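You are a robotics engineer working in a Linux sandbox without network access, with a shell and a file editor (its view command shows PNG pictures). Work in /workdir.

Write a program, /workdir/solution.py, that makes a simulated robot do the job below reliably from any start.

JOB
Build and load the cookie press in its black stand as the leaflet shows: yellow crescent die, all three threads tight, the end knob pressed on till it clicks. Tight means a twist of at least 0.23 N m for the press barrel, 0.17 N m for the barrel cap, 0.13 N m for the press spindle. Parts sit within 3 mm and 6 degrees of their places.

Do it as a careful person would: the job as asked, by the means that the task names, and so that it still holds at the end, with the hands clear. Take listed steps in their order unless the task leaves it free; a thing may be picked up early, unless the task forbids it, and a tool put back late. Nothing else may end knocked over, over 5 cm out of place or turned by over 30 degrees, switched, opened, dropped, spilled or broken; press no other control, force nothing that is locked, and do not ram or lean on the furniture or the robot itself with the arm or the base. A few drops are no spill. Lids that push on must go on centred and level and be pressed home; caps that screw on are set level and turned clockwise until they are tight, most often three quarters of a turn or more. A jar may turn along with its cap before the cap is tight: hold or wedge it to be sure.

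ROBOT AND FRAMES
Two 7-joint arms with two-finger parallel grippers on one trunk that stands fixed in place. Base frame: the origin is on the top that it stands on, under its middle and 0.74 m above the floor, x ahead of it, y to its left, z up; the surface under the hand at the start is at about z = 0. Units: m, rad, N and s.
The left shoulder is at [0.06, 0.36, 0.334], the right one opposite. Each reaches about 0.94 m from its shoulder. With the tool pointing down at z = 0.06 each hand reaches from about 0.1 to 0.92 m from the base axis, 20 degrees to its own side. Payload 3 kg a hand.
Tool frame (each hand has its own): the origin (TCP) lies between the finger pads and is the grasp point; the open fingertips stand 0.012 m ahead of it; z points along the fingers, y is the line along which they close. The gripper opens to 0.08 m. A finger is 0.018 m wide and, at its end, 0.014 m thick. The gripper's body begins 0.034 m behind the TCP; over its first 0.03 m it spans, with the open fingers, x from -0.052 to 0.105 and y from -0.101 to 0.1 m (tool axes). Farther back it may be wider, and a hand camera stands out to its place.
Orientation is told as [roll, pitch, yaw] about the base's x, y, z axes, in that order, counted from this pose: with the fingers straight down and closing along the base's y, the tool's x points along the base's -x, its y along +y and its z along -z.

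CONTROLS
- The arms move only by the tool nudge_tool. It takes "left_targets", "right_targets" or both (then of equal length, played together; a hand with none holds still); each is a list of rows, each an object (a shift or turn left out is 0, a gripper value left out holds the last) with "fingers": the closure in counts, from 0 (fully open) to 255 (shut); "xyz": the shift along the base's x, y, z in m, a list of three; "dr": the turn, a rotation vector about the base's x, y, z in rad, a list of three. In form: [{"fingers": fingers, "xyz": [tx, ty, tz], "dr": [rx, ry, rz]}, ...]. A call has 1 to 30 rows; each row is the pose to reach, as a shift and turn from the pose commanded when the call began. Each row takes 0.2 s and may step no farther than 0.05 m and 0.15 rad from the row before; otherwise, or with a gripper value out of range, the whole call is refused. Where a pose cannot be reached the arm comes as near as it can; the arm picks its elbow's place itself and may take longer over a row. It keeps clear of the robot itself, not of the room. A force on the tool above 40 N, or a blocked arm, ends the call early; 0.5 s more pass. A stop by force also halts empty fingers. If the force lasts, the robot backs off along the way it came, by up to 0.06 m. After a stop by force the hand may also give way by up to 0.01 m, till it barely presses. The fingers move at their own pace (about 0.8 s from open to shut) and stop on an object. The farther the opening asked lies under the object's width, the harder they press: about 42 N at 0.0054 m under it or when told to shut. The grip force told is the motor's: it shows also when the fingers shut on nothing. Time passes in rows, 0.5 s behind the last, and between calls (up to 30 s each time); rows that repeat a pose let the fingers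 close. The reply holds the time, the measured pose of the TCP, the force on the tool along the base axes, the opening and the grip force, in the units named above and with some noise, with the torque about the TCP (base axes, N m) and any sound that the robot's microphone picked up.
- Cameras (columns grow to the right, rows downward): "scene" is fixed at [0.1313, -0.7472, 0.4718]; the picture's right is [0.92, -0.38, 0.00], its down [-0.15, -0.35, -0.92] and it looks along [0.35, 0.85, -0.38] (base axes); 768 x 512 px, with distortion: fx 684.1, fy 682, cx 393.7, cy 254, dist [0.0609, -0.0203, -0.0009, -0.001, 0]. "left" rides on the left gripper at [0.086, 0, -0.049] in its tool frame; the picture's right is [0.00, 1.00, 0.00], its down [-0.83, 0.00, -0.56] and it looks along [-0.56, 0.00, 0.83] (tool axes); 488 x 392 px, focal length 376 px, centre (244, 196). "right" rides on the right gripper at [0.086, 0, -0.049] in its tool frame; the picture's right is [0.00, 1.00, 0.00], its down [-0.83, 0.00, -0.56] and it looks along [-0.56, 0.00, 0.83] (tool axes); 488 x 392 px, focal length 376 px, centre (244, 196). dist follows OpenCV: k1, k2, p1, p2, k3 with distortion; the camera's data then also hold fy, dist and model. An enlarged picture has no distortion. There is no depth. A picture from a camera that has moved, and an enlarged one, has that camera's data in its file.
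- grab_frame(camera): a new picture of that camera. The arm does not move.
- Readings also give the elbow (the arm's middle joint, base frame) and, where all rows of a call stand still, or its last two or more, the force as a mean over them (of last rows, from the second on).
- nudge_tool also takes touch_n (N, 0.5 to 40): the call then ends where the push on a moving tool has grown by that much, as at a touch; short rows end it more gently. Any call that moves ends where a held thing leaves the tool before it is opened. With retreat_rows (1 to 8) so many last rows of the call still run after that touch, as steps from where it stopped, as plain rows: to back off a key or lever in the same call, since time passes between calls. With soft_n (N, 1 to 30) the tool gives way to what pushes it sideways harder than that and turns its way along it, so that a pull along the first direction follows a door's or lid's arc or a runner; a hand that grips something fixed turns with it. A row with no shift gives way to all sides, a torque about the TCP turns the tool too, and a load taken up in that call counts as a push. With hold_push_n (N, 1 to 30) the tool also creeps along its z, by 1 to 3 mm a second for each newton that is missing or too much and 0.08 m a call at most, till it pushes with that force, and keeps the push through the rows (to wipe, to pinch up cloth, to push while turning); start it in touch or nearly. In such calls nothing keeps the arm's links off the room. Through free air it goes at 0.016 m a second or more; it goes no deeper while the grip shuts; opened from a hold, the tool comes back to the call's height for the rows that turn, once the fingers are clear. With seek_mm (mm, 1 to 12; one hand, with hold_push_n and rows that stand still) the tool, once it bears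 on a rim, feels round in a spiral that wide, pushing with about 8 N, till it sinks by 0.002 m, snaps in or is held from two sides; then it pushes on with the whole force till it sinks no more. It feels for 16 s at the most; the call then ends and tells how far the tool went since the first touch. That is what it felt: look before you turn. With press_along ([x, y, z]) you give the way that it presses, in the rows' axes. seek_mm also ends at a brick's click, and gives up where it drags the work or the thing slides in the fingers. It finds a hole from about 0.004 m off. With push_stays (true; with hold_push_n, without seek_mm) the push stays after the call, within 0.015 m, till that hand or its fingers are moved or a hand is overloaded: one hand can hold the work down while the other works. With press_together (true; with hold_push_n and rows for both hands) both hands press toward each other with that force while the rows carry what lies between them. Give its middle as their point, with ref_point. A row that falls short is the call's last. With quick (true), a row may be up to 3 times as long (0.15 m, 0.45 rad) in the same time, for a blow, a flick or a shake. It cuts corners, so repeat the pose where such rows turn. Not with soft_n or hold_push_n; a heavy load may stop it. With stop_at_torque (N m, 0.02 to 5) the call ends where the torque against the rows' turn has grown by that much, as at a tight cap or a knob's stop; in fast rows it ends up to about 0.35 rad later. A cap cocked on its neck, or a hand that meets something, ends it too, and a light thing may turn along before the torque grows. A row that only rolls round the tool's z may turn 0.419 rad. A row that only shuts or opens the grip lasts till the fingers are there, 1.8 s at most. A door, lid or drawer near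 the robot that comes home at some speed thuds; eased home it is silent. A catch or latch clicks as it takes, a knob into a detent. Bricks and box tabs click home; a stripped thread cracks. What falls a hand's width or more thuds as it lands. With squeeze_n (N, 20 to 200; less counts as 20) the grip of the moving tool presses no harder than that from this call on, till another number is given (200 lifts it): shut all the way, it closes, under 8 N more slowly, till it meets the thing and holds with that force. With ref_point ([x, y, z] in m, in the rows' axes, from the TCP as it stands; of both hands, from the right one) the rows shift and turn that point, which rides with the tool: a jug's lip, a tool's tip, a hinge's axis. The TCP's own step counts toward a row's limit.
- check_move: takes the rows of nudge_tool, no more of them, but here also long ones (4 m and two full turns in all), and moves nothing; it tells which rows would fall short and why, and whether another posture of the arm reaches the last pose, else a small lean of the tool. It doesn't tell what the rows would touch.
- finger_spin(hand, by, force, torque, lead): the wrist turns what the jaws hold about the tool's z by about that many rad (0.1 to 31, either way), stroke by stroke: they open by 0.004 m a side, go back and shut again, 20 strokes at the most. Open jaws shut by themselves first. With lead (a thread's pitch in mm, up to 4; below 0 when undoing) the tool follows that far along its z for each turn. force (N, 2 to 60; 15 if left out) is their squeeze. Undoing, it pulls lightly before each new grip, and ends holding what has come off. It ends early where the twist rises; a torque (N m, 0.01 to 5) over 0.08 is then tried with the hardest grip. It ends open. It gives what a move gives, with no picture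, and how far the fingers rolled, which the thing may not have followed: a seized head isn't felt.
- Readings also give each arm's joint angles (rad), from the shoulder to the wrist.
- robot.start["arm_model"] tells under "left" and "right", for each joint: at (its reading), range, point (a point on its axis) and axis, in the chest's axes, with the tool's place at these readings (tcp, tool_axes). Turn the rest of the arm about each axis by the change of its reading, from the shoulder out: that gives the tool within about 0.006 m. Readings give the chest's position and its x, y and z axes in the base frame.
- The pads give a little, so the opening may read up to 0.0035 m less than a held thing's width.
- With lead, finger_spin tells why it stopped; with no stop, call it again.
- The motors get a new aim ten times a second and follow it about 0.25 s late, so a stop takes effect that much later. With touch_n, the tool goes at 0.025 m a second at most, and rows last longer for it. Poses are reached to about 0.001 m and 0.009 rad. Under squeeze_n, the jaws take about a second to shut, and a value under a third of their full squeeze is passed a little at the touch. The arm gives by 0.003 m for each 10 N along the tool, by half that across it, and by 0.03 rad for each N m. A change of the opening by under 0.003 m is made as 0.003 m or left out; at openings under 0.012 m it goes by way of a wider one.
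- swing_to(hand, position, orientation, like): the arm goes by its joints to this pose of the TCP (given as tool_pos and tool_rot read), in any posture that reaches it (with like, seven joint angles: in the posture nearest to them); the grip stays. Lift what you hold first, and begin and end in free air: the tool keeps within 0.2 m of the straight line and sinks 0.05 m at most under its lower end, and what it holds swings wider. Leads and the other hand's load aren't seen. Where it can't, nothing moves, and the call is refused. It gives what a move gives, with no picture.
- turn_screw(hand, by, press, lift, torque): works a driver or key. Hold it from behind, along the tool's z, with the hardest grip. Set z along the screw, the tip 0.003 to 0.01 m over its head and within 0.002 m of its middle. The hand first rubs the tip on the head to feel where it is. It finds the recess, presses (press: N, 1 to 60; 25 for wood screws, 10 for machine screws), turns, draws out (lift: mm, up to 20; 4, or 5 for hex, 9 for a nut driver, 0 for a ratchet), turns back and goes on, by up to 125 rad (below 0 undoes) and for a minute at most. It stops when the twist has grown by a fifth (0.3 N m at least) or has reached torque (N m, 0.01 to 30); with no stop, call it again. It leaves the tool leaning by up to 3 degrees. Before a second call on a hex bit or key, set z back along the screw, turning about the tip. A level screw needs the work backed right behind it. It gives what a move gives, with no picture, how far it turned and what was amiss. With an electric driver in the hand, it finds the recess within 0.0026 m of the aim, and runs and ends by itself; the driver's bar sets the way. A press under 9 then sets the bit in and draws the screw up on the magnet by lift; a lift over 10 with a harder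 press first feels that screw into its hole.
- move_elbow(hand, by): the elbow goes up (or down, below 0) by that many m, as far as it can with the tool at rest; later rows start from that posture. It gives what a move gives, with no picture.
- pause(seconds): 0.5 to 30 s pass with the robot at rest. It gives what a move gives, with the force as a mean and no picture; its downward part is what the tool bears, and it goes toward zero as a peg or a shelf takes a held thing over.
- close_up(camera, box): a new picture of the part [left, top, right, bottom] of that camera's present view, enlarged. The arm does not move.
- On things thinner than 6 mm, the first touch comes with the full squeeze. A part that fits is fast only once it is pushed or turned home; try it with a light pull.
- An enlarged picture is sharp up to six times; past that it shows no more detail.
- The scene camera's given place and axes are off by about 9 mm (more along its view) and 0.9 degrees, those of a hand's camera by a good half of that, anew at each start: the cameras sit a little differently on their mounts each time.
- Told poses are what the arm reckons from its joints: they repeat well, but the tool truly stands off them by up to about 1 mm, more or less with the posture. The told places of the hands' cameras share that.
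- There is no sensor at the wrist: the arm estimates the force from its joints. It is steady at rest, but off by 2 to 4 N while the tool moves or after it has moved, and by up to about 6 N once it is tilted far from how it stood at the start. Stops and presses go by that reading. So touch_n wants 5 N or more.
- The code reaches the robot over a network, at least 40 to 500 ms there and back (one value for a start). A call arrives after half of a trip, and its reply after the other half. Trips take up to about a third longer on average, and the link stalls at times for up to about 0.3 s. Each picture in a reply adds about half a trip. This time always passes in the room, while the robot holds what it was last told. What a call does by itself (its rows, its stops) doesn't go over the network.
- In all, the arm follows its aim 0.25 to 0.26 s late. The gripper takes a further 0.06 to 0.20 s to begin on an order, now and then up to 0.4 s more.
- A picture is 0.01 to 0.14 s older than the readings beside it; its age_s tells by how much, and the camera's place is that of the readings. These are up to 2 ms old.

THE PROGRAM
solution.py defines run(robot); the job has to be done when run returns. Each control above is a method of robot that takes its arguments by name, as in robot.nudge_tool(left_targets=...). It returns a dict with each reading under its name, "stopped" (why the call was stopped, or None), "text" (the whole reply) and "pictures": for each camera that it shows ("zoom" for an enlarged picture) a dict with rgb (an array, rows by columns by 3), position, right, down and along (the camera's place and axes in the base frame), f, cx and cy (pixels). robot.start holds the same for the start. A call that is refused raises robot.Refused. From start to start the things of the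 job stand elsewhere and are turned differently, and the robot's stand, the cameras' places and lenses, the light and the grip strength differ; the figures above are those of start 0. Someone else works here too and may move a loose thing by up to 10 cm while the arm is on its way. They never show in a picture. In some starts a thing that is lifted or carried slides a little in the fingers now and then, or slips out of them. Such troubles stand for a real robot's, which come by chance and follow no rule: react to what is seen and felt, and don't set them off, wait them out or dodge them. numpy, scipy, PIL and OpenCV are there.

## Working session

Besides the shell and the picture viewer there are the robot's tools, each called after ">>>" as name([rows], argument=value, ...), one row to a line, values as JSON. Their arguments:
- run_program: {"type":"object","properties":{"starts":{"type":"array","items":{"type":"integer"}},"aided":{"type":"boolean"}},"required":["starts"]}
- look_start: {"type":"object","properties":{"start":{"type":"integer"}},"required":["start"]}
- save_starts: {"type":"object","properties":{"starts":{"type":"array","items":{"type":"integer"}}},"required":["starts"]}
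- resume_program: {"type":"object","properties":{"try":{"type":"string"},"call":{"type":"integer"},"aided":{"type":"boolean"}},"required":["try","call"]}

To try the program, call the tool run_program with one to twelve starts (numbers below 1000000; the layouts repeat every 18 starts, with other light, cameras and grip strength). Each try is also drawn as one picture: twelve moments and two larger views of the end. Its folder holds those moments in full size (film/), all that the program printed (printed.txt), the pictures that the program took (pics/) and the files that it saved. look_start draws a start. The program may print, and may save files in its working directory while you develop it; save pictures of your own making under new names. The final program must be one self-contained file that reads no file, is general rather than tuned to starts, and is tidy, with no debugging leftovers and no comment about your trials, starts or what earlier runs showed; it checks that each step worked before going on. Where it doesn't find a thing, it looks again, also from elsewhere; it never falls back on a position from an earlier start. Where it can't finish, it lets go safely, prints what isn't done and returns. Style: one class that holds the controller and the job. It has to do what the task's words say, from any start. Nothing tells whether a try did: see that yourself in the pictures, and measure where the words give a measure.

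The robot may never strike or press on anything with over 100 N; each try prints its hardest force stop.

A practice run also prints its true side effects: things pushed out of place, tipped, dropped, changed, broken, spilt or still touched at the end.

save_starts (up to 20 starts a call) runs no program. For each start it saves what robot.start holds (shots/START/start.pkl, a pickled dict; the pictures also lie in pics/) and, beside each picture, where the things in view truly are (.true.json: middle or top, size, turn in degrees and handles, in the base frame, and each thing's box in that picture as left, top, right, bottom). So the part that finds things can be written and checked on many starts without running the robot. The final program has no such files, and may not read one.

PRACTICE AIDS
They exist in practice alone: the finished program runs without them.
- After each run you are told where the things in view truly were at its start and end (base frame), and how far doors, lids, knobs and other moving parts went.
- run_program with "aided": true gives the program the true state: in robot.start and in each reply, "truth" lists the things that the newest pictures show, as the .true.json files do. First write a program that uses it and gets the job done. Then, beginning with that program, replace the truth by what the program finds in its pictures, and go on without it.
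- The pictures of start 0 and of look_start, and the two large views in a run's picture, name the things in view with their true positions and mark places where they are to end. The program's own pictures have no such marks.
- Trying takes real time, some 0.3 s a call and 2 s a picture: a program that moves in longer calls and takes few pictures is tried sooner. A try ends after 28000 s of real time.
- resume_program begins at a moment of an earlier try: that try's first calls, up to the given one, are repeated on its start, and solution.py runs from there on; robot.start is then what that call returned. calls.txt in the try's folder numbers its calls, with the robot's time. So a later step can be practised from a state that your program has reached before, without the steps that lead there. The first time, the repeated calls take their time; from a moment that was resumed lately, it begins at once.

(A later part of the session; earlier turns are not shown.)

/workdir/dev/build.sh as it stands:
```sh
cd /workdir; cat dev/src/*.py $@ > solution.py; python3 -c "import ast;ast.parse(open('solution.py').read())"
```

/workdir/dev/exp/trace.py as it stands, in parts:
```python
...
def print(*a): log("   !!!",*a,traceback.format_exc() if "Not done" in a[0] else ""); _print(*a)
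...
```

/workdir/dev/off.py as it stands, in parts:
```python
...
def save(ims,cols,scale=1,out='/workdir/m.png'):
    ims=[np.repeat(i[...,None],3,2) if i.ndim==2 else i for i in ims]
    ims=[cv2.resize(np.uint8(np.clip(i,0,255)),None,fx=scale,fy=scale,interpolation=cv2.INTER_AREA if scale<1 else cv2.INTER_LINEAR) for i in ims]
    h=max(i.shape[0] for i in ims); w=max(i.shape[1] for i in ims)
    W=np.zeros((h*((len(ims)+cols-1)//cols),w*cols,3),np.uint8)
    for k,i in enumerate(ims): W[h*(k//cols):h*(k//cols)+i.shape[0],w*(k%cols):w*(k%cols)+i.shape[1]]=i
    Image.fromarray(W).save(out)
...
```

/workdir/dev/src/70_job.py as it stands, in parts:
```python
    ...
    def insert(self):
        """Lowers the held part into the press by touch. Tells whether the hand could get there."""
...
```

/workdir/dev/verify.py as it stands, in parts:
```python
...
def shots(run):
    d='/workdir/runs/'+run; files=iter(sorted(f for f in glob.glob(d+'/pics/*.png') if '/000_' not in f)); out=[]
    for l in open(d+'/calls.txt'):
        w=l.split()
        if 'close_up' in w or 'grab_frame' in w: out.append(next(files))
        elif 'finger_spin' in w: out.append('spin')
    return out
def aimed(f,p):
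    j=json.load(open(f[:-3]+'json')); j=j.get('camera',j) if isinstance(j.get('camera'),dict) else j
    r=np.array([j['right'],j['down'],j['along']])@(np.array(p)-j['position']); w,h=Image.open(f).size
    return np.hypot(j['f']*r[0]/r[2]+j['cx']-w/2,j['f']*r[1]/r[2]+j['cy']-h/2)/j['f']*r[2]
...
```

View /workdir/m.png

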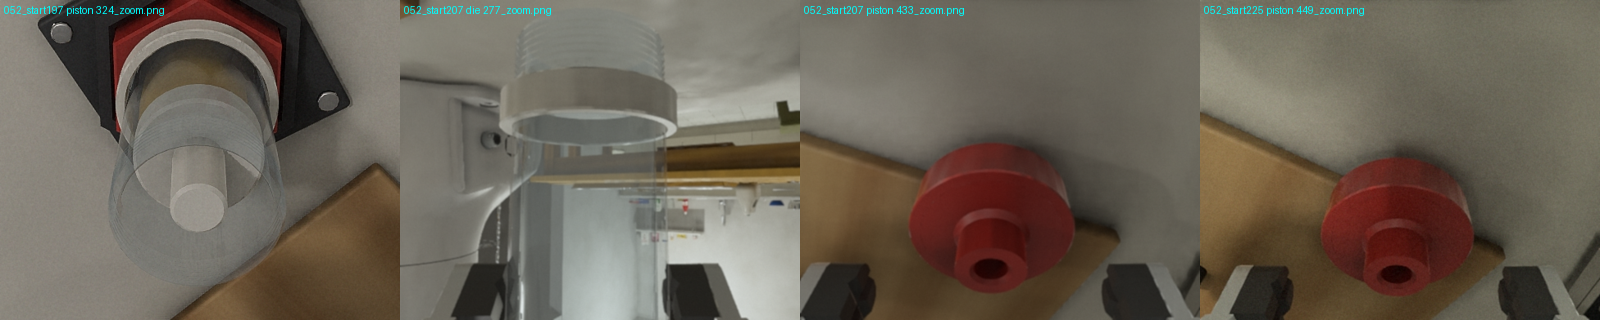

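View /workdir/runs/052_start205/film.png

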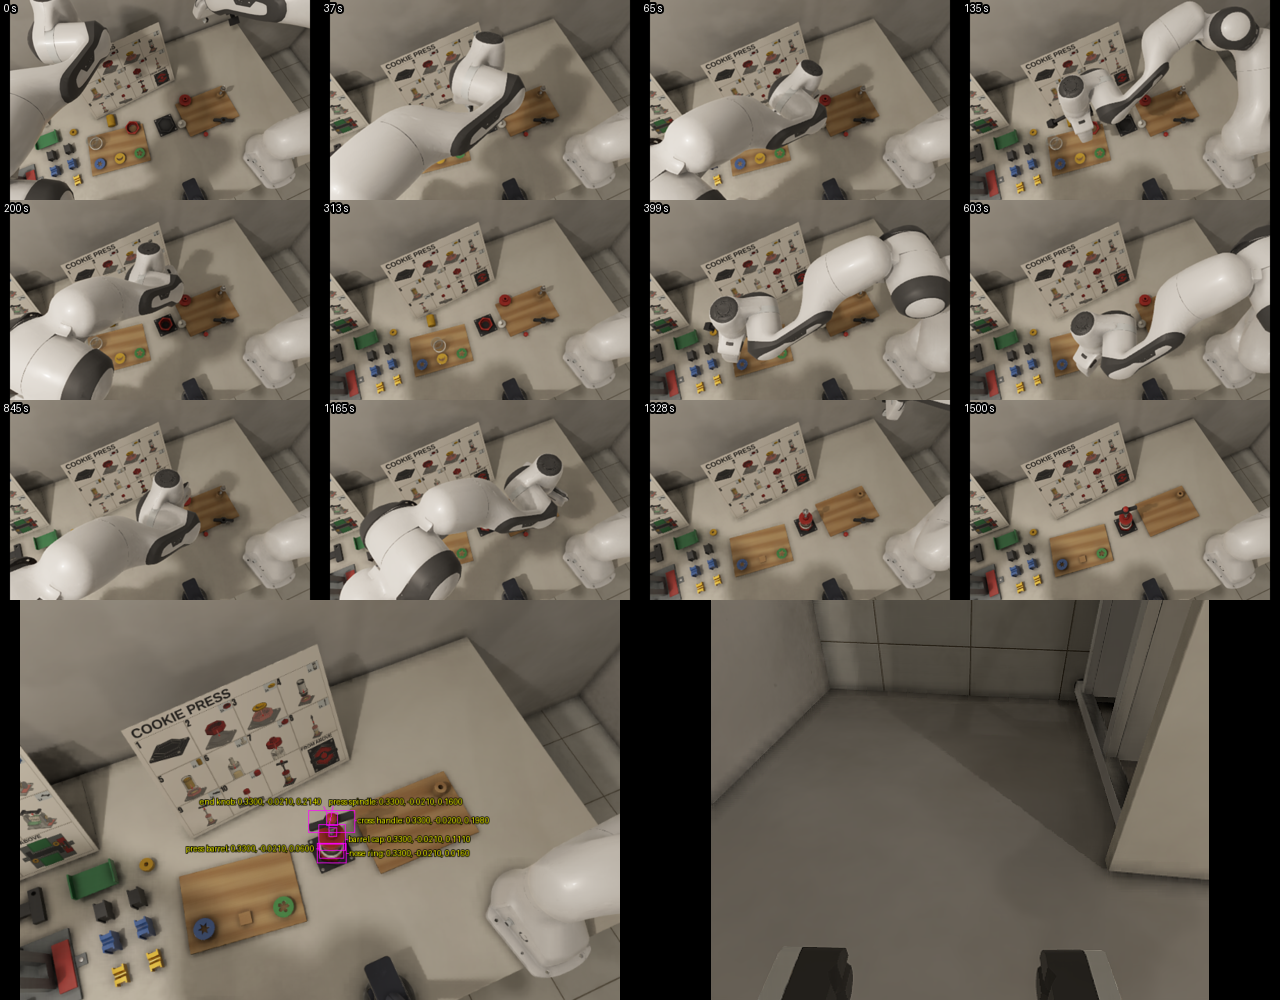

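```bash
cd /workdir && cat dev/exp/log.py dev/exp/trace.py dev/lg.sh; cat > /tmp/v2.py <<'E'
import sys; sys.path.insert(0,'/workdir/dev')
from verify import *
ims=[]
for run,x,y,z,g in (('052_start207',.28,.08,.011,0),('052_start207',.28,.08,.085,1),('052_start225',.28,.08,.085,1)):
    S=shots(run); groups=[i for i,s in enumerate(S) if s=='spin' and S[i-1]!='spin']
    lo=0 if g==0 else groups[0]
    c=[f for f in S[lo:groups[g]-1] if 'zoom' in f and aimed(f,(x,y,z))<.005]
    print(run,z,[f.split('/')[-1] for f in c])
    for f in c[-4:]:
        im=Image.open(f).convert('RGB').resize((300,240)); ImageDraw.Draw(im).text((4,4),run+' '+f.split('/')[-1],fill=(0,255,255)); ims.append(im)
W=Image.new('RGB',(1200,240*((len(ims)+3)//4)))
for k,i in enumerate(ims): W.paste(i,(300*(k%4),240*(k//4)))
W.save('/workdir/m.png')
E
python /tmp/v2.py
```

```text
import pickle, time
_log=open('log.txt','w')
def log(*a): _log.write(' '.join(str(np.round(x,4)) if isinstance(x,(np.ndarray,float)) else str(x) for x in a)+'\n'); _log.flush()
class Rec:
    """records all replies without pixels"""
    def __init__(s, robot):
        s._r=robot; s.start=robot.start; s.Refused=robot.Refused; s._f=open('replies.pkl','wb'); s.R=[]; s.TR={}; s._put('start',{},robot.start); s.n=0
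    def _put(s,n,k,r):
        if isinstance(r,dict):
            s.TR.update({t['name']:t for t in r.get('truth',[])})
            r=dict(r); r['pictures']={c:{a:b for a,b in p.items() if a!='rgb'} for c,p in r.get('pictures',{}).items()}
        s.R.append(n); pickle.dump((n,k,r),s._f); s._f.flush()
    def __getattr__(s,n):
        def f(**k):
            try: r=getattr(s._r,n)(**k)
            except s.Refused as e:
                s._put(n,k,str(e)); log('REFUSED',n,str(e)[:200]); raise
            s.n+=1; s.last=r; s._put(n,k,r); return r
        return f

import traceback
_N={'ring':'nose ring','die':'crescent die','barrel':'press barrel','dough':'dough log','piston':'press piston','cap':'barrel cap','spindle':'press spindle','handle':'cross handle','knob':'end knob'}
def _p(T): return '[%.4f %.4f %.4f t%.1f y%.1f]'%(*T[:3,3],np.degrees(min(tilt_of(T),tilt_of(T@DOWN))),np.degrees(yaw_of(T)))
def _tr(s,n):
    t=s.robot.TR.get(_N[n]); return 'true %s t%s y%s'%(t['centre'],t.get('tilt'),t.get('yaw')) if t else ''
def _w(s,n): return '%s mid %s t%.1f y%.1f %s'%(n,middle_of(n,s.where[n]).round(4),np.degrees(tilt_of(s.where[n])),np.degrees(yaw_of(s.where[n])),_tr(s,n)) if n in s.where else n+' unknown '+_tr(s,n)
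def _g(g): return '[%.1f %.1f %.1f | %.1f %.1f %.1f]'%(*(g[:3,3]*1e3),*np.degrees(g[:2,2]),np.degrees(yaw_of(g@DOWN)))
def _hook(name,after):
    f=getattr(CookiePress,name)
    def g(s,*a,**k):
        t=time.process_time(); r=f(s,*a,**k); m=after(s,r,*a,**k)
        if m: log('%4d %4.0f'%(len(s.robot.R)-1,s.now['clock']),name,m,'(%.0fs)'%(time.process_time()-t) if time.process_time()-t>3 else '')
        return r
    setattr(CookiePress,name,g)
_hook('calibrate',lambda s,r,*a:(_p(s.stand) if s.stand is not None else 'None')+str([(s.offsets[h]*1e3).round(1).tolist() for h in SIDE]))
_hook('map_table',lambda s,r,v,*a:'%d views; missing %s; leaflets %s'%(len(v),[n for n in PARTS if n not in s.where],[_p(f) for f in s.leaflets]))
_hook('study',lambda s,r,n:_w(s,n)+' share %.2f'%s._sh)
_hook('approach',lambda s,r,n:'%s tool %s grip %s direct %s'%(r[0],_p(r[1]),_g(np.linalg.inv(r[1])@s.where[n]),r[3]) if r else 'none')
_hook('shove',lambda s,r,n:'done')
_hook('roll',lambda s,r,n:'done '+_tr(s,n))
_hook('in_the_way',lambda s,r,n:r)
_hook('fasten',lambda s,r,n:'done')
_hook('feel_in',lambda s,r,h,e,c:_p(s.tool(h)))
_hook('pick',lambda s,r,*a:'open %.4f force %.1f grip %s'%(s.now[s.held[0]+'_opening'],s.now[s.held[0]+'_grip_force'],_g(s.held[2])))
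_hook('check_grip',lambda s,r:_g(s.held[2])+' mid %s '%middle_of(s.held[1],s.tool(s.held[0])@s.held[2]).round(4)+_tr(s,s.held[1])+' share %.2f'%s._sh)
_hook('glide',lambda s,r,h,goal,step=0,**k:'%s goal %s at %s %s F%s'%(h,_p(goal),_p(s.tool(h)),('touch' if 'as was asked' in r else r[20:90]) if r else '',s.now[h+'_wrist_force']) if r or k.get('touch_n',7)!=7 else '')
_hook('press',lambda s,r,h,f,**k:'%s at %s %s'%(k,_p(s.tool(h)),_txt(r)))
_hook('put_down',lambda s,r:'done')
_hook('travel',lambda s,r,h,q:'' if r else 'no way '+h)
_hook('call',lambda s,r,c,**k:_p(s.tool(k['hand']))+' '+_txt(r) if c=='finger_spin' else _txt(r) if 'heard' in r['text'] else '')
def _txt(r): return ' / '.join(l for l in r['text'].split('\n') if not any(l.strip().startswith(w) for w in ('left','right','clock','chest')))[:420]
_fit=CookiePress.fit
def _fit2(s,shape,pose,views,reaches,*a):
    r=_fit(s,shape,pose,views,reaches,*a); s._all=getattr(s,'_all',[])+[r[1].mean()]
    if a and len(reaches)==4 and (np.abs((r[0]-pose)[:3,3]).max()>.0012 or r[1].mean()<.45): log('          last look: shift',((r[0]-pose)[:3,3]*1e3).round(1),'share %.2f'%r[1].mean())
    return r
CookiePress.fit=_fit2
def _sh(s): v=max(getattr(s,'_all',[]) or [0]); s._all=[]; return v
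CookiePress._sh=property(_sh)
_pic=CookiePress.picture
def _pic2(s,*a): s._all=[]; return _pic(s,*a)
CookiePress.picture=_pic2
_print=print
def print(*a): log("   !!!",*a,traceback.format_exc() if "Not done" in a[0] else ""); _print(*a)
def run(robot):
    try: CookiePress(Rec(robot)).run()
    except Exception: log(traceback.format_exc()); raise
# lg.sh RUN PATTERN_FROM [LINES]: part of a log
grep -v "no way" /workdir/runs/$1/log.txt | awk "/$2/{f=1} f" | cut -c1-${4:-185} | head -${3:-40}
052_start207 0.011 ['042_zoom.png', '050_zoom.png', '077_zoom.png', '090_zoom.png', '126_zoom.png', '129_zoom.png', '224_zoom.png', '227_zoom.png', '238_zoom.png', '246_zoom.png', '248_zoom.png', '277_zoom.png']
052_start207 0.085 ['364_zoom.png', '387_zoom.png', '392_zoom.png', '394_zoom.png', '403_zoom.png', '413_zoom.png', '415_zoom.png', '433_zoom.png']
052_start225 0.085 ['379_zoom.png', '401_zoom.png', '406_zoom.png', '408_zoom.png', '417_zoom.png', '429_zoom.png', '432_zoom.png', '449_zoom.png']
```

View /workdir/m.png

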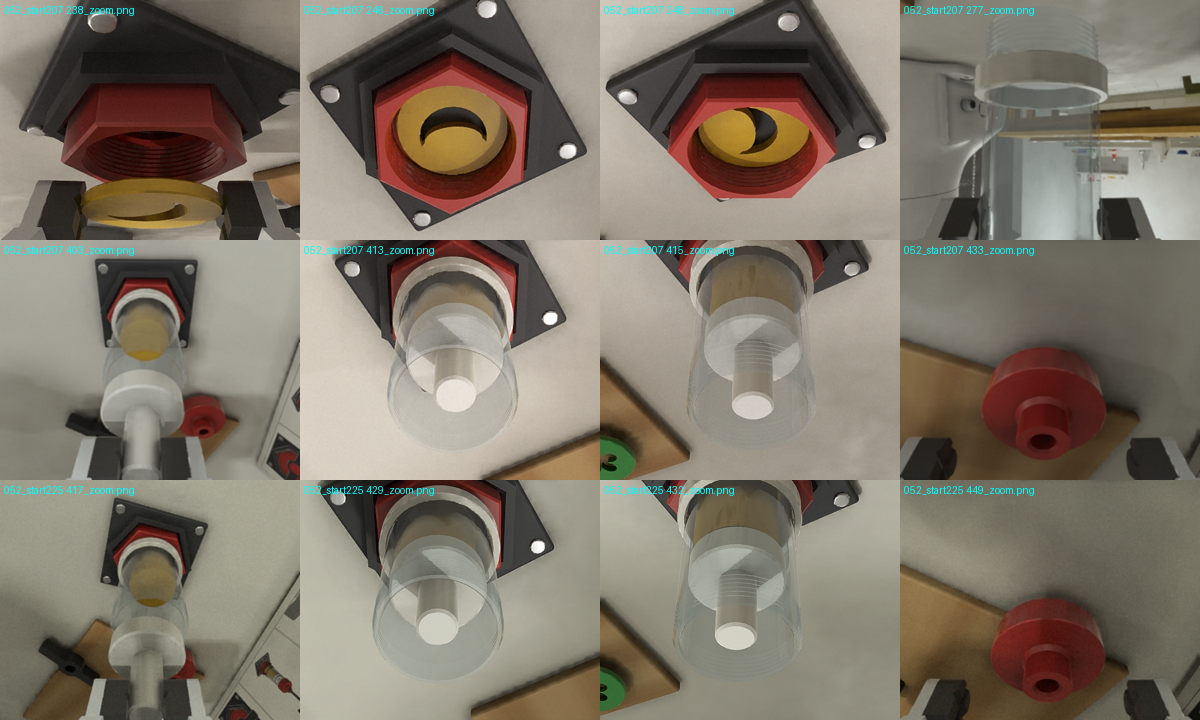

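```bash
cd /workdir && cat dev/src/20_motion*
```

```text
class CookiePress:
    """The controller of both arms, and the job."""

    def __init__(self, robot):
        self.robot = robot
        self.now = robot.start
        self.chest = np.array(robot.start['chest position'])
        self.arm = {hand: {key: np.array(value, float) for key, value in model.items()}
                    for hand, model in robot.start['arm_model'].items()}
        for arm in self.arm.values():
            arm['range'][5, 0] = .25  # folded farther, the hand would come too near the forearm
        self.offsets = {hand: np.zeros(7) for hand in SIDE}  # how far the joints truly stand off their readings
        self.mount = {hand: np.eye(4) for hand in SIDE}  # corrections of the cameras' told poses on the hands
        self.body = [(TRUNK, np.eye(4))] + [(ARM_BASE, frame((*arm['point'][0, :2], 0))) for arm in self.arm.values()]
        self.fixtures = list(self.body)
        self.wall = max(.54, *(self.tool(hand)[0, 3] for hand in SIDE)) + .07  # no hand goes farther ahead
        self.white = None  # each camera's colour cast
        self.stand = None
        self.leaflets = []  # the poses of their feet
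        self.background = None  # what the table's first map shows besides the parts
        self.clutter = None  # for each cell of the map and each height, how far off the nearest clutter is
        self.spots = []  # free, level places
        self.where = {}  # the pose of each part that stands somewhere
        self.done = []  # the parts that are home
        self.held = None  # the hand that holds a part, the part's name and its pose in the tool
        self.width = None  # that of the held part between the fingers
        self.fastened = False  # whether the part in work was felt to tighten or heard to click
        self.tried = []  # the tool's poses as it took, pushed or put down that part
        self.refused = []  # the hands and postures that the robot would not swing to while at that part
        self.trail = {hand: [] for hand in SIDE}  # the postures from which each arm has swung
        self.misses = 0  # how many grasps in a row ran into something
        self.surveys = 0  # how often the table has been looked over
        self.fresh_map = False  # whether that was done while at the part in work

    # Readings and plain moves

    def call(self, control, **arguments):
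        self.now = getattr(self.robot, control)(**arguments)
        return self.now

    def joints(self, hand):
        return np.array(self.now[hand + '_joint angles'])

    def tool(self, hand):
        turn = Rotation.from_euler('xyz', self.now[hand + '_tool_rot']).as_rotvec()
        return self.correction(hand, self.joints(hand)[None])[0] @ frame(self.now[hand + '_tool_pos'], turn) @ DOWN

    def glide(self, hand, goal, step=.015, **options):
        """Moves the tool straight to a pose. Returns why it was stopped, if it was."""
        start = self.tool(hand)
        shift, turn = goal[:3, 3] - start[:3, 3], turn_between(start, goal)
        count = int(np.clip(max(np.linalg.norm(shift) / step, np.linalg.norm(turn) / .1) + 1, 1, 30))
        rows = [{'xyz': list(shift * part), 'dr': list(turn * part)}
                for part in np.arange(1, count + 1) / count]
        return self.call('nudge_tool', **{hand + '_targets': rows}, **options)['stopped']

    def settle(self, hand, goal):
        """Moves the tool through free air to a pose, and takes up what it falls short by."""
        for _ in range(3):
            stopped = self.glide(hand, goal, touch_n=12)
            tool = self.tool(hand)
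            miss = max(np.linalg.norm((goal - tool)[:3, 3]), .08 * np.linalg.norm(turn_between(tool, goal)))
            if stopped or miss < .0008:
                break
        if stopped or miss > .003:
            raise RuntimeError(f'the {hand} hand did not get to its place: {stopped or "it fell short"}')

    def open_to(self, hand, opening, **options):
        counts = int(round(255 * (1 - np.clip(opening / FULL_OPENING, 0, 1))))
        self.call('nudge_tool', **{hand + '_targets': [{'fingers': counts}] * 3}, **options)

    # Kinematics and free space

    def forward(self, hand, joints):
        """The tool's poses, and the points and axes of the joints, for rows of joint angles."""
        arm = self.arm[hand]
        link = np.tile(frame(self.chest), (len(joints), 1, 1))
        points, axes = [], []
        for angles, point, axis in zip((joints + self.offsets[hand] - arm['at']).T, arm['point'], arm['axis']):
            points.append(placed(link, point[None])[:, 0])
            axes.append(link[:, :3, :3] @ axis)
            link[:, :3, :3] = link[:, :3, :3] @ Rotation.from_rotvec(np.outer(angles, axis)).as_matrix()
            link[:, :3, 3] = points[-1] - link[:, :3, :3] @ point
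        tool = frame(arm['tcp'], Rotation.from_matrix(arm['tool_axes'].T).as_rotvec())
        return link @ tool, np.stack(points, 1), np.stack(axes, 1)

    def reckoned(self, hand, joints):
        """The tool's poses as the arm itself reckons them from rows of joint angles."""
        return self.forward(hand, joints - self.offsets[hand])[0]

    def correction(self, hand, joints):
        """What takes the poses that an arm tells to the true ones."""
        return self.forward(hand, joints)[0] @ np.linalg.inv(self.reckoned(hand, joints))

    def inverse(self, hand, goals, joints, ease=.3):
        """Joint angles for tool poses, from first guesses, and a cost: inf where out of reach.

        With some ease, the elbow gives way to keep the joints off their stops.
        """
        (low, high), first = self.arm[hand]['range'].T, joints
        for left in range(40, -1, -1):
            tools, points, axes = self.forward(hand, joints)
            miss = np.c_[goals[:, :3, 3] - tools[:, :3, 3], .3 * turn_between(tools, goals)]
            rates = np.concatenate([np.cross(axes, tools[:, None, :3, 3] - points), .3 * axes], 2)
            grade = rates.swapaxes(1, 2) @ rates
            outward = (2 * joints - low - high) / (high - low)
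            drift = -ease * (outward ** 7 + (joints - first) * [0, 0, .3, 0, 0, 0, 0]) * (left > 8)
            wanted = miss - np.einsum('nji,nj->ni', rates, drift)
            step = drift + (rates @ np.linalg.solve(grade + 3e-4 * np.eye(6), wanted[..., None]))[..., 0]
            step /= np.maximum(1, np.abs(step).max(1, keepdims=True) / .4)
            joints = np.clip(joints + step, low + .04, high - .04)
        slack = np.minimum(joints - low, high - joints)
        stiffest = np.sqrt(np.abs(np.linalg.eigvalsh(grade)[:, 0]))
        cost = (np.maximum(0, 1 - slack / .45).sum(1) * 3 + np.maximum(0, 1 - stiffest / .07) * 6
                + .4 * np.abs(joints[:, 2]) + .3 * np.abs(joints[:, 4]))
        return joints, np.where(np.linalg.norm(miss, axis=1) < .001, cost, np.inf)

    def gap(self, points, without=()):
        """How far points are from the nearest thing, leaving out the parts named."""
        bodies = self.fixtures + [(PARTS[name]['solid'], pose) for name, pose in self.where.items()
                                  if name not in without]
        gaps = [distance(prisms, pose, points) for prisms, pose in bodies]
        gaps += [points[..., 2], self.wall - points[..., 0]]
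        if self.clutter is None:  # nothing is known of the table yet, so keep well above it
            gaps.append(points[..., 2] - np.clip(points[..., 0] - .26, .13, .28))
        else:
            cells = np.clip(np.int32((points - GRID_CORNER)[..., :2] / CELL + .5), 0, np.array(GRID) - 1)
            gaps.append(joint_distance(self.clutter[cells[..., 0], cells[..., 1]], points[..., 2:] - TOPS).min(-1))
        return np.min(gaps, axis=0)

    def body_gap(self, points):
        """How far points are from the trunk and the bases of the arms."""
        return np.min([distance(prisms, pose, points) for prisms, pose in self.body], axis=0)

    def balls(self, hand):
        """The balls that cover a hand as it is now, with what it holds."""
        balls = hand_balls(self.now[hand + '_opening'])
        if self.held and self.held[0] == hand:
            balls = np.r_[balls, part_balls(*self.held[1:])]
        return balls

    def hand_gap(self, tools, balls, without=()):
        return (self.gap(placed(tools, balls[:, :3]), without) - balls[:, 3]).min(-1)

    def arm_balls(self, hand, joints):
        """The middles of the balls that cover an arm, for rows of joint angles."""
        tools, points, axes = self.forward(hand, joints)
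        shoulder, elbow, wrist = points[:, 1:2], points[:, 3:4], points[:, 4:5]
        return np.concatenate([shoulder + np.array([[-.07], [0], [.07]]) * axes[:, 1:2], (shoulder + elbow) / 2,
                               elbow + np.array([[0], [.2], [.4], [.55], [.75], [1]]) * (wrist - elbow),
                               wrist + .07 * axes[:, 5:6], placed(tools, np.array([[0, 0, -.215], [0, 0, -.07]]))], 1)

    def arm_gap(self, hand, joints, parked=True):
        """How much room the forearm and wrist have from the nearest thing, and the arm from the other arm."""
        other, = set(SIDE) - {hand}
        ours, radii = self.arm_balls(hand, joints)[:, 4:], ARM_RADII[4:]
        theirs = self.arm_balls(other, (PARKED if parked else self.joints(other))[None])
        apart = np.linalg.norm(ours[:, :, None] - theirs, axis=-1) - radii[:, None] - ARM_RADII
        return np.minimum((self.gap(ours) - radii)[:, :-1].min(1), apart.min((1, 2)))

    def postures(self, hand, goals):
        """The best free posture for each tool pose, and its cost: inf where there is none."""
        goals, now, arm = np.array(goals), self.joints(hand), self.arm[hand]
        guesses = [now] + [[-.7 * elbow, .8, elbow, 2, -.8 * elbow, 1, roll]
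                           for elbow in (-1.3, -.4, .4, 1.3) for roll in (-2.4, .8)]
        count, seeds = len(guesses), np.tile(guesses, (len(goals), 1, 1))
        wrists = placed(goals, np.array([[0, 0, -.2]]))[:, 0] - arm['point'][0]
        seeds[:, 1:, 0] += (np.arctan2(wrists[:, 1], wrists[:, 0]) * arm['axis'][0, 2])[:, None]
        joints, cost = self.inverse(hand, np.repeat(goals, count, 0), seeds.reshape(-1, 7))
        cost += np.abs(joints - now) @ [.4, .4, .3, .3, .3, .3, .15]
        room = self.arm_gap(hand, joints)
        cost += np.where(room < .01, np.inf, 150 * np.maximum(.03 - room, 0))
        balls = self.arm_balls(hand, joints)
        folded = np.linalg.norm(balls[:, 9:10] - balls[:, :4], axis=2).min(1)  # from the wrist to its own shoulder
        cost += 200 * np.maximum(.215 - folded, 0)
        for _, posture in filter(lambda refusal: refusal[0] == hand, self.refused):
            cost += 4 * (np.abs(joints - posture)[:, :4].max(1) < .3)
        best = cost.reshape(-1, count).argmin(1) + count * np.arange(len(goals))
        return joints[best], cost[best]

    def waypoints(self, hand, ends):
        """Postures that may lie on a way between two others: near those, high over the table, or passed lately."""
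        tools = self.forward(hand, ends)[0]
        shifts = [(0, 0, .04), (0, 0, .09), (0, 0, .16), (0, 0, .26), (-.07, 0, .06), (.07, 0, .16)]
        near, strain = self.inverse(hand, np.concatenate([frame(shift) @ tools for shift in shifts]),
                                    np.tile(ends, (len(shifts), 1)), ease=0)
        high, cost = self.postures(hand, [frame((.33, y * SIDE[hand], .38)) @ spin(yaw) @ DOWN
                                          for y in (-.15, .05, .3) for yaw in (-1, 1)])
        return [*near[np.isfinite(strain)], *high[np.isfinite(cost)], *self.trail[hand][-8:]]

    def route(self, hand, goal):
        """Postures between which the joints can go straight, from now to a goal; None if blocked."""
        def room(path):
            """The room to spare in each posture, and where over the table the hand's balls are."""
            poses = self.forward(hand, path)[0]
            return (np.minimum(self.hand_gap(poses, balls) - .012, self.arm_gap(hand, path, parked=False)),
                    placed(poses, balls[::7, :3])[..., :2])

        def free(start, end):
            spare, places = room(np.linspace(start, end, int(np.abs(end - start).max() / .025) + 4))
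            away = np.linalg.norm(places[:, None] - at_ends, axis=-1).max(-1)
            as_tight = room_at_ends - .001 + .3 * np.maximum(away - .05, 0)  # only near an end that is tight itself
            return (spare >= np.minimum(as_tight.min(1), 0)).all()

        ends, balls = np.array([self.joints(hand), goal]), self.balls(hand)
        nodes, (room_at_ends, at_ends) = np.array([*ends, *self.waypoints(hand, ends)]), room(ends)
        apart = np.linalg.norm(nodes[:, None] - nodes, axis=2) + .5 * (1 - np.eye(len(nodes)))
        ways, unreached = [(0, 0, [0])], set(range(len(nodes)))
        while ways:
            _, length, way = heapq.heappop(ways)
            if way[-1] in unreached and (way == [0] or free(*nodes[way[-2:]])):
                if way[-1] == 1:
                    return nodes[way[1:]]
                unreached.remove(way[-1])
                for node in unreached:
                    farther = length + apart[way[-1], node]
                    heapq.heappush(ways, (farther + apart[node, 1], farther, way + [node]))
        return None

    def swing(self, hand, joints):
        """Goes straight in the joints to a posture, in as many hops as keep the tool near a line."""
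        path = np.linspace(self.joints(hand), joints, 11)
        tools = self.reckoned(hand, path)
        places = tools[:, :3, 3]
        strays = np.linalg.norm(places - np.linspace(places[0], places[-1], 11), axis=1).max()
        if strays > .15 or min(places[0, 2], places[-1, 2]) - places[:, 2].min() > .03:
            self.swing(hand, path[5])
            return self.swing(hand, joints)
        angles = Rotation.from_matrix((tools[-1] @ DOWN)[:3, :3]).as_euler('xyz')
        stopped = self.call('swing_to', hand=hand, position=list(places[-1]), orientation=list(angles),
                            like=list(joints))['stopped']
        self.trail[hand].append(path[0])
        if stopped:
            raise RuntimeError(f'the {hand} arm was stopped on its way: {stopped}')

    def travel(self, hand, joints):
        """Takes an arm through free air to a posture. Tells whether there was a way."""
        way = self.route(hand, joints)
        if way is None:
            return False
        try:
            for posture in way:
                self.swing(hand, posture)
        except self.robot.Refused:
            self.refused.append((hand, joints))
            return False
        return True

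    def withdraw(self, hand):
        """Takes a hand 6 cm back along its fingers, or with a load straight up; the other way if that is blocked."""
        tool, balls = self.tool(hand), hand_balls(self.now[hand + '_opening'])
        ways = [[tool @ rise(-far), rise(far) @ tool] for far in (.015, .03, .06)]
        room = self.hand_gap(np.array(ways), balls).min(0) - min(self.hand_gap(tool, balls), 0)
        way = int(bool(self.held))
        if room[way] < -.001:
            way = np.argmax(room)
        if room[way] > -.003 and 'left the tool' in (self.glide(hand, ways[-1][way], step=.008) or ''):
            self.glide(hand, ways[-1][way], step=.008)  # with a light grip, that may be a false alarm

    def park(self, hand):
        """Takes an arm up and out to its own side, unless it is there."""
        if np.abs(self.joints(hand) - PARKED).max() > .25 and not self.travel(hand, PARKED):
            self.withdraw(hand)
            raise RuntimeError(f'the {hand} arm finds no way aside')

    def reach(self, goals, extra=0, hands=tuple(SIDE), again=True):
        """Takes a hand to the cheapest tool pose that it can get to. Returns the hand and the pose's index, or None."""
        choices, refusals = [], len(self.refused)
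        for hand in hands:
            free = np.flatnonzero(self.hand_gap(np.array(goals), self.balls(hand)) > .006)
            if len(free):
                joints, cost = self.postures(hand, np.array(goals)[free])
                choices += zip(cost + np.broadcast_to(extra, len(goals))[free], itertools.repeat(hand), free, joints)
        for cost, hand, index, joints in sorted(choices, key=lambda choice: choice[0])[:8]:
            if np.isfinite(cost):
                self.park(*set(SIDE) - {hand})
                if self.travel(hand, joints):
                    return hand, index
        if again and len(self.refused) > refusals:  # the robot may mind where that arm stands now
            self.withdraw(self.refused[-1][0])
            return self.reach(goals, extra, hands, again=False)
        return None
```

```bash
cd /workdir && cat dev/src/60_grasp*
```

```text
    # Taking parts and putting them down

    def seats(self, name):
        """The poses of a part in the finished press, for each way round that it fits."""
        if name == 'ring':
            yaws = np.pi / 6 + np.arange(6) * np.pi / 3
        elif name == 'handle':
            yaws = yaw_of(self.where['spindle']) - yaw_of(self.stand) + np.arange(6) * np.pi / 3
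        else:
            yaws = np.arange(12) * np.pi / 6
        return np.array([self.stand @ spin(yaw) @ rise(PARTS[name]['seat']) for yaw in yaws])

    def seatings(self, name, grip, width):
        """The tool poses that bring a held part to the press, each with the free one to which it is then lowered."""
        shape, hold = PARTS[name], np.linalg.inv(grip)
        if tilt_of(hold @ DOWN) > shape['slant'] + .15:
            return []
        fingertips = placed(hold, finger_corners(width).reshape(-1, 3))[:, 2].min()
        lowest = shape.get('rest', shape['entry'] + .0015 - fingertips)
        seats = self.seats(name) @ rise(-shape['seat'])
        ends = seats @ rise(lowest) @ hold
        free = self.hand_gap(ends, hand_balls(width + PLAY), [name]) > -.0005
        return list(zip((seats @ rise(shape['entry'] + .03) @ hold)[free], ends[free]))

    def put_downs(self, name, grip, width):
        """Tool poses that set a held part down at the origin, and their costs: the more upright it ends, the less."""
        balls, options = hand_balls(width + PLAY), []
        steady = {'spindle': 0, 'barrel': .2, 'dough': .2}.get(name, .55)  # it rights itself from so far
        for tip in np.arange(-18, 19) * np.pi / 18:
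            tool = pitch(np.arctan2(grip[0, 2], -grip[2, 2]) + tip) @ DOWN
            tool = rise(-underside_of(name, tool @ grip)) @ tool
            off = np.abs(tilt_of(tool @ grip) - np.array([0, np.pi / 2, np.pi]))
            cost = np.where(off < (steady, .36, steady), (0, 20, 40) + 8 * off, TOPPLING + 30 * off[1]).min()
            if (placed(tool, balls[:, :3])[:, 2] - balls[:, 3]).min() > -.001:
                lean = tilt_of(tool @ DOWN)  # a hand that lies nearly level leaves the wrist little room
                options.append((cost + lean + 40 * max(lean - 1.1, 0), tool))
        return sorted(options, key=lambda option: option[0])

    def distrust(self, tools):
        """A cost for tool poses that are like those tried before with the same part."""
        return sum(10 * (np.abs(tools - tried).max((1, 2)) < .3) for tried in self.tried)

    def rolls(self, name):
        return name == 'barrel' and abs(self.where[name][2, 2]) < .5

    def grasps(self, name):
        """Ways to take a part: a cost, the tool's pose, the part's width, and the tool's poses over the press.

        Without any such poses, the part has to be put down and taken anew.
        """
        shape, rests = PARTS[name], [self.where[name]]
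        if shape.get('reversible') and tilt_of(rests[0]) > 1:
            rests.append(reversed_pose(name, rests[0]))
        options = []
        least = .002 if self.rolls(name) and len(self.tried) < 2 else -.004  # the map errs on the safe side
        for pose, (rank, (site, width)), depth, slant in itertools.product(
                rests, enumerate(shape['grips']), (.007, .0095), np.arange(-16, 17) * np.pi / 18):
            yaws = {0: np.arctan2(pose[2, 1], pose[2, 0]) + np.arange(24) * np.pi / 12,
                    4: (0, np.pi), 6: np.pi / 6 + np.arange(6) * np.pi / 3}[shape['solid'][0][3]]
            tools = np.array([pose @ spin(yaw) for yaw in yaws]) @ rise(site) @ pitch(slant) @ DOWN @ rise(-depth)
            tools, balls = tools[tilt_of(tools @ DOWN) < 1.2], hand_balls(width + TIGHT_PLAY)
            if not len(tools):
                continue
            if (distance(shape['solid'], pose, placed(tools[0], balls[:, :3])) - balls[:, 3]).min() < .003:
                continue  # the hand would run into the part itself
            sweep = [hand_balls(width)] + [balls - (0, 0, back, 0) for back in (0, .012, .03, .06)]
            gaps = np.min([self.gap(placed(tools, stage[:, :3]), [name]) for stage in sweep], axis=0) - balls[:, 3]
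            costs = (.3 * (np.maximum(1 - gaps / .009, 0) ** 2).sum(1) + 20000 * np.maximum(-gaps.min(1), 0)
                     + 1.5 * rank + 600 * (depth - .007) + 2 * tilt_of(tools @ DOWN) + self.distrust(tools))
            room = (self.body_gap(placed(tools, balls[:, :3])) - balls[:, 3]).min(1)
            costs += 20000 * np.maximum(.005 - room, 0)  # the robot stops a hand that comes nearer to its body
            if shape.get('soft'):  # held off its middle, it would swing in the light grip
                costs += 800 * abs(site - height_of(shape) / 2) * np.sin(tilt_of(pose))
            grip = np.linalg.inv(tools[0]) @ pose
            downs = self.put_downs(name, grip, width)
            overs = [over for over, _ in self.seatings(name, grip, width)] if abs(slant) < shape['slant'] + .06 else []
            for cost, tool in zip(costs[gaps.min(1) > least], tools[gaps.min(1) > least]):
                if overs:
                    options.append((cost + 5 * abs(slant), tool, width, overs))
                if downs and downs[0][0] < TOPPLING:
                    options.append((cost + 14 + downs[0][0], tool, width, []))
        return sorted(options, key=lambda option: option[0])

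    def choices(self, name):
        """The grasps that the arms can make, best first.

        Each is a cost, a hand, its posture 6 cm short, the tool's pose, the part's width, and whether it can go in so.
        """
        options, choices, at_press = self.grasps(name), [], {}
        while options or choices:
            if options and (not choices or choices[0][0] > options[0][0] + 4):  # better ones may yet come
                batch, options = options[:100], options[100:]
                tools = np.array([option[1] for option in batch])
                for hand in SIDE:
                    joints, cost = self.postures(hand, tools @ rise(-.06))
                    there, strain = self.inverse(hand, tools, joints, ease=0)
                    strain[self.arm_gap(hand, there) < .003] = np.inf
                    cost = (cost + strain + self.inverse(hand, rise(.06) @ tools, there, ease=0)[1]) / 2
                    choices += zip(cost + [option[0] for option in batch], itertools.repeat(hand), joints, batch)
                choices = sorted((choice for choice in choices if np.isfinite(choice[0])), key=lambda choice: choice[0])
                continue
            cost, hand, joints, (_, tool, width, overs) = choices.pop(0)
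            if overs and (hand, id(overs)) not in at_press:
                at_press[hand, id(overs)] = overs, self.postures(hand, overs)[1].min()
            if not overs or at_press[hand, id(overs)][1] < 15:
                yield cost, hand, joints, tool, width, bool(overs)

    def effort(self, name):
        """The cost of the best grasp of a part. Without one, it still counts whether the part can be pushed."""
        choice = next(self.choices(name), None)
        return choice[0] if choice else 200 if self.pushes(name) else 250

    def in_the_way(self, name):
        """A loose part that has to go before another one can be taken well, or None."""
        where, effort, found = self.where, self.effort(name), None
        away = {other: np.linalg.norm(middle_of(other, where[other]) - middle_of(name, where[name]))
                for other in where if other != name and other not in self.done}
        for other in sorted(away, key=away.get):
            if found is None and effort > 35 and away[other] < .16:
                self.where = {key: pose for key, pose in self.where.items() if key != other}
                if self.effort(name) < effort - (60 if other == 'spindle' else 25):
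                    found = other
        self.where = where
        return found

    def approach(self, name):
        """Takes a hand to 6 cm short of the best grasp within reach. Returns the hand and the grasp, or None."""
        for _, hand, joints, tool, width, direct in itertools.islice(self.choices(name), 20):
            self.park(*set(SIDE) - {hand})
            play = PLAY if self.hand_gap(tool, hand_balls(width + PLAY), [name]) > .003 else TIGHT_PLAY
            if abs(self.now[hand + '_opening'] - width - play) > .001:
                self.open_to(hand, width + play)
            if self.travel(hand, joints):
                return hand, tool, width, direct
        return None

    def last_look(self, hand, name):
        """Corrects a part's pose from just above it, and makes sure that nobody has moved it."""
        shape, pose = PARTS[name], self.where[name]
        middle = middle_of(name, pose)
        pose, found = self.fit(shape, pose, [self.picture(hand, middle, .14)], (.004, .003, .002, .0012),
                               (.002, .002, .0004, .01, .01, .02), frame(middle))
        if found.mean() < (.22 if shape.get('clear') else .35):
            raise RuntimeError(f'the {name} is no longer where it was')
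        self.where[name] = pose

    def pick(self, name, hand, tool, width):
        """Makes a grasp and lifts the part."""
        grip = np.linalg.inv(tool) @ self.where[name]
        self.tried.append(tool)
        for back in (.05, .025):
            self.settle(hand, tool @ rise(-back))
            self.last_look(hand, name)
            tool = self.where[name] @ np.linalg.inv(grip)
        self.glide(hand, tool, step=.005, touch_n=7)
        if np.linalg.norm((self.tool(hand) - tool)[:3, 3]) > .003:
            self.misses += 1
            raise RuntimeError(f'the fingers did not get round the {name}')
        if PARTS[name].get('soft'):
            self.pinch(hand, width)
        else:
            self.open_to(hand, 0, squeeze_n=40 if name == 'knob' else 30)
        tool, pose = self.tool(hand), self.where[name]
        self.held, self.width = (hand, name, centred(np.linalg.inv(tool) @ pose)), width
        if not self.holding() or not -.0045 < self.now[hand + '_opening'] - width < .003:
            self.let_go(hand, width)
            raise RuntimeError(f'the fingers missed the {name}')
        del self.where[name]
        self.tried.pop()
        self.misses = 0
        self.withdraw(hand)
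        if not self.holding() or np.linalg.norm((self.tool(hand) - tool)[:3, 3]) < .03:
            raise RuntimeError(f'the {name} did not come up with the hand')
        if self.now[hand + '_opening'] < width - .006:
            raise RuntimeError(f'the {name} has slid in the fingers')

    def pinch(self, hand, width):
        """Takes soft dough lightly, and starts over if the grip comes out too weak or too hard.

        Jaws that come to rest on a thing short of the opening asked squeeze it hard. So they first stop
        just clear of the dough, and are then asked for less than their smallest step of 3 mm.
        """
        asked = width + .0003
        for _ in range(8):
            self.open_to(hand, asked)
            opening = self.now[hand + '_opening']
            if -.0006 < opening - width < .0008:
                self.open_to(hand, opening - .0023)
                if self.now[hand + '_opening'] > width - .0045 and .7 < self.squeeze(hand) < 3.5:
                    return
            asked += width - opening
            self.open_to(hand, width + TIGHT_PLAY)

    def squeeze(self, hand):
        return np.mean([self.call('pause', seconds=.5)[hand + '_grip_force'] for _ in range(3)])

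    def holding(self):
        """Tells whether the part taken is still between the fingers."""
        hand, name, _ = self.held
        if PARTS[name].get('soft'):
            return self.squeeze(hand) > .3
        return self.call('pause', seconds=.5)[hand + '_opening'] > .004

    def check_grip(self):
        """Looks how the held part sits in the fingers, since it may have slid down or, if it is long, swung."""
        hand, name, grip = self.held
        if not self.holding():
            raise RuntimeError(f'the {name} has slipped out')
        shape, tool = PARTS[name], self.tool(hand)
        view = self.picture(hand, middle_of(name, tool @ grip), height_of(shape) + .07)
        dent = np.diag([1, self.now[hand + '_opening'] / self.width if shape.get('soft') else 1, 1, 1])
        best = .35
        for slide, tip in itertools.product((0, .006, .012), (0, -.1, .1) if height_of(shape) > .04 else (0,)):
            pose, found = self.fit(shape, rise(-slide) @ tool @ pitch(tip) @ dent @ grip, [view],
                                   (.004, .003, .002, .0012, .0008), (.001, .001, .001, .01, .04, .01), tool)
            score = found.mean() - .14 * (bool(slide) + bool(tip))  # it takes clear signs that it has moved
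            if score > best:
                best, pose = score, np.linalg.inv(tool @ dent) @ pose
                self.held = hand, name, centred(frame(pose[:3, 3], turn_between(np.eye(4), pose)))

    def let_go(self, hand, width):
        """Opens the fingers a little and backs away."""
        self.open_to(hand, max(width, self.now[hand + '_opening']) + PLAY)
        self.held = None
        self.withdraw(hand)

    def free_spots(self):
        """A few spots to put a part on, handy and with room round them, and their costs."""
        spots = np.array(self.spots)
        around = [(.06 * np.cos(yaw), .06 * np.sin(yaw), .02) for yaw in np.arange(8) * np.pi / 4]
        taken = np.any([self.gap(spots + (0, 0, height)) < height - .003 for height in (.02, .05)], axis=0)
        away = np.hypot(*(spots - self.stand[:3, 3])[:, :2].T)
        cost = (10 * away + 4 * np.abs(spots[:, 0] - .3) + 100 * (taken | (away < .13) | (spots[:, 0] < .14))
                - 200 * np.minimum(self.gap(spots[:, None] + around).min(1), .02))
        chosen = []
        for index in np.argsort(cost):
            if len(chosen) < 6 and all(np.linalg.norm(spots[index] - spots[other]) > .05 for other in chosen):
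                chosen.append(index)
        return spots[chosen], cost[chosen]

    def put_down(self):
        """Sets the held part on a free spot, as nearly upright as the hand can."""
        hand, name, grip = self.held
        spots, costs = (np.repeat(column, 12, 0) for column in self.free_spots())
        balls = hand_balls(self.width + PLAY)
        for _, tool in self.put_downs(name, grip, self.width)[:8]:
            under = frame(-middle_of(name, tool @ grip) * (1, 1, 0)) @ tool
            goals = np.array([frame(spot) @ spin(turn * np.pi / 6) @ under for turn, spot in enumerate(spots)])
            blocked = np.minimum(self.hand_gap(goals, balls) + .002, self.hand_gap(goals @ rise(-.05), balls) - .01) < 0
            extra = costs + self.distrust(goals) + np.where(blocked, np.inf, self.postures(hand, goals)[1])
            if abs((tool @ grip)[2, 2]) < .5:  # the next grasp will lean over its top, which has to point a handy way
                extra += 30 * np.abs((goals @ grip @ rise(.2))[:, 0, 3] - .32)
            choice = self.reach(rise(.04) @ goals, extra, [hand])
            if choice:
                break
        else:
            raise RuntimeError(f'there is no room to put the {name} down')
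        self.check_grip()
        goal, level, grip = goals[choice[1]], spots[choice[1], 2], self.held[2]
        goal = rise(level - underside_of(name, goal @ grip)) @ goal
        self.tried.append(goal)
        if not self.glide(hand, rise(.014) @ goal, step=.003, touch_n=10):  # if it has slid, it gets there early
            self.glide(hand, rise(-.001 if PARTS[name].get('soft') else -.006) @ goal, step=.002, touch_n=5)
        pose = self.tool(hand) @ grip
        self.where[name] = rise(level - underside_of(name, pose)) @ pose
        self.let_go(hand, self.width)

    def pushes(self, name):
        """Ways to move a part along with the shut fingers.

        Each is a cost, the tool's poses before and after, and whether the fingers are on top of it instead of behind.
        """
        pose, balls = self.where[name], hand_balls(0)
        middle, body = middle_of(name, pose) * (1, 1, 0), placed(pose, corners_of(PARTS[name]['solid'], .003))
        upper = body[body[:, 2] > max(body[:, 2].min(), BOARD) + .002]
        plumb = middle_of(name, pose) + np.outer(np.arange(0, .06, .001), (0, 0, 1))
        top = plumb[distance(PARTS[name]['solid'], pose, plumb) < .001, 2].max()
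        tools = np.array([spin(turn) @ pitch(lean) @ rise(.012) @ DOWN
                          for turn in np.arange(4) * np.pi / 2 for lean in np.linspace(-1, 1, 17)])
        options = []
        for yaw in np.arange(16) * np.pi / 8:
            way, (ahead, aside, height) = spin(yaw)[:3, 0], ((body - middle) @ spin(yaw)[:3, :3]).T
            gaps = self.gap(upper + np.linspace(0, .035, 5)[:, None, None] * way, [name])
            before, after = self.body_gap(middle + np.outer((0, .03), way))
            if gaps.min(initial=0) < gaps[0].min(initial=0) - .001 or after < min(before - .002, .06):
                continue  # it would run into something, or end where the robot's body leaves a hand no room
            cost = (-1000 * np.minimum(gaps[-1] - upper[:, 2], 0).sum() / len(body) - 300 * min(after, .08)
                    - 200 * min(np.linalg.norm(middle + .03 * way - self.stand[:3, 3]), .15)
                    - 60 * (name == 'handle') * abs(way @ pose[:3, 2]))  # one that stands on edge is to fall flat
            lane = np.abs(aside) < .01
            strokes = [(-300 * dip, ahead[lane].min() + np.array([-.022, -.002, .018]), height[lane].max() - dip, False)
                       for dip in (.005, .009)]
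            if not PARTS[name].get('soft'):
                strokes.append((20, (0, .015, .03), top + .003, True))
            for extra, alongs, level, on_top in strokes:
                path = np.array([frame(middle, (0, 0, yaw)) @ frame((along, 0, level)) @ tools for along in alongs])
                free = self.hand_gap(path, balls, [name]).min(0) > .001
                free &= on_top or self.hand_gap(path[0], balls) > .001
                costs = cost + extra + 8 * tilt_of(tools @ DOWN) + self.distrust(path[0])
                options += zip(costs[free], path[0, free], path[-1, free], itertools.repeat(on_top))
        return sorted(options, key=lambda option: option[0])

    def shove(self, name):
        """Pushes or draws a part that the fingers cannot get round to where it has more room."""
        options, self.misses = self.pushes(name)[:200], 0
        for hand in SIDE:
            self.open_to(hand, 0)
        choice = options and self.reach([option[1] @ rise(-.05) for option in options],
                                        [option[0] for option in options])
        if not choice:
            self.fresh_map = False
            raise RuntimeError(f'the {name} cannot be reached')
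        hand, (_, start, end, on_top) = choice[0], options[choice[1]]
        self.tried.append(start)
        stopped = self.glide(hand, start, step=.004, touch_n=7)
        if on_top and self.short_of(hand, start) < .005:
            self.draw(hand, (end - start)[:3, 3])
        elif not stopped:
            self.glide(hand, end, step=.003, touch_n=7)
        self.withdraw(hand)
        del self.where[name]  # it may have rolled on or moved its neighbours, so the table is to be mapped anew

    def draw(self, hand, shift):
        """Moves the fingertips level while they bear lightly on what is under them."""
        self.glide(hand, frame(shift) @ self.tool(hand), step=.003, hold_push_n=5, press_along=[0, 0, -1])

    def roll(self, name):
        """Rolls the lying barrel under the fingertips to the side where it has more room."""
        pose, self.misses, (_, length, radius, _) = self.where[name], 0, PARTS[name]['solid'][0]
        axis = placed(rise(.01) @ pose, np.linspace((0, 0, 0), (0, 0, length), 10))
        heading = np.arctan2(pose[1, 2], pose[0, 2])
        way = max((frame(middle_of(name, pose), (0, 0, heading + turn)) for turn in (0, np.pi)),
                  key=lambda way: self.gap(axis + .025 * way[:3, 1], [name]).min())
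        leans, turns = np.reshape(np.meshgrid(np.linspace(-.6, .6, 7), np.arange(4) * np.pi / 2), (2, -1))
        starts = np.array([way @ frame((0, -.008, radius - .003), (0, lean, 0)) @ spin(turn) @ rise(.012) @ DOWN
                           for lean, turn in zip(leans, turns)])
        self.tried.append(starts[0])
        for hand in SIDE:
            self.open_to(hand, 0)
        cramped = np.maximum(.005 - self.hand_gap(starts, hand_balls(0), [name]), 0)
        choice = self.reach(rise(.04) @ starts, 4 * np.abs(leans) + 1000 * cramped)
        if not choice:
            raise RuntimeError(f'the {name} cannot be reached')
        hand, index = choice
        self.glide(hand, starts[index], step=.002, touch_n=5)
        self.draw(hand, .04 * way[:3, 1])
        self.withdraw(hand)
        del self.where[name]
```

```bash
cd /workdir && cat dev/exp/cases.py && bash dev/build.sh dev/exp/log.py dev/exp/trace.py dev/exp/cases.py
```

```text
import copy
_cases=open('cases.pkl','wb'); _count=[0]
_pic3=CookiePress.picture
def _pic4(s,*a):
    v=_pic3(s,*a); v['index']=_count[0]; _count[0]+=1; s._last=v; return v
CookiePress.picture=_pic4
def _case(s,kind,name,views,**k):
    pickle.dump(dict(k,kind=kind,name=name,call=len(s.robot.R)-1,truth=s.robot.TR.get(_N[name]),views=[{a:v[a] for a in('hand','told','lens','index')} for v in views],
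        state={a:getattr(s,a) for a in('mount','offsets','stand','where','done','held','width','fixtures','leaflets','white')}),_cases); _cases.flush()
_bf=CookiePress.best_fit
def _bf2(s,name,poses,views,*a):
    _case(s,'study',name,views); return _bf(s,name,poses,views,*a)
CookiePress.best_fit=_bf2
_fit3=CookiePress.fit
def _fit4(s,shape,pose,views,reaches,*a):
    import sys
    who=sys._getframe(1).f_code.co_name
    if who in('pick','last_look') and getattr(s,'_seen',None) is not views[0]:
        s._seen=views[0]; _case(s,'last',[n for n in PARTS if PARTS[n] is shape][0],views)
    return _fit3(s,shape,pose,views,reaches,*a)
CookiePress.fit=_fit4
_cg=CookiePress.check_grip
def _cg2(s,*a):
    h=s.held; r=_cg(s,*a); _case(s,'grip',h[1],[s._last],before=h); return r
CookiePress.check_grip=_cg2
```

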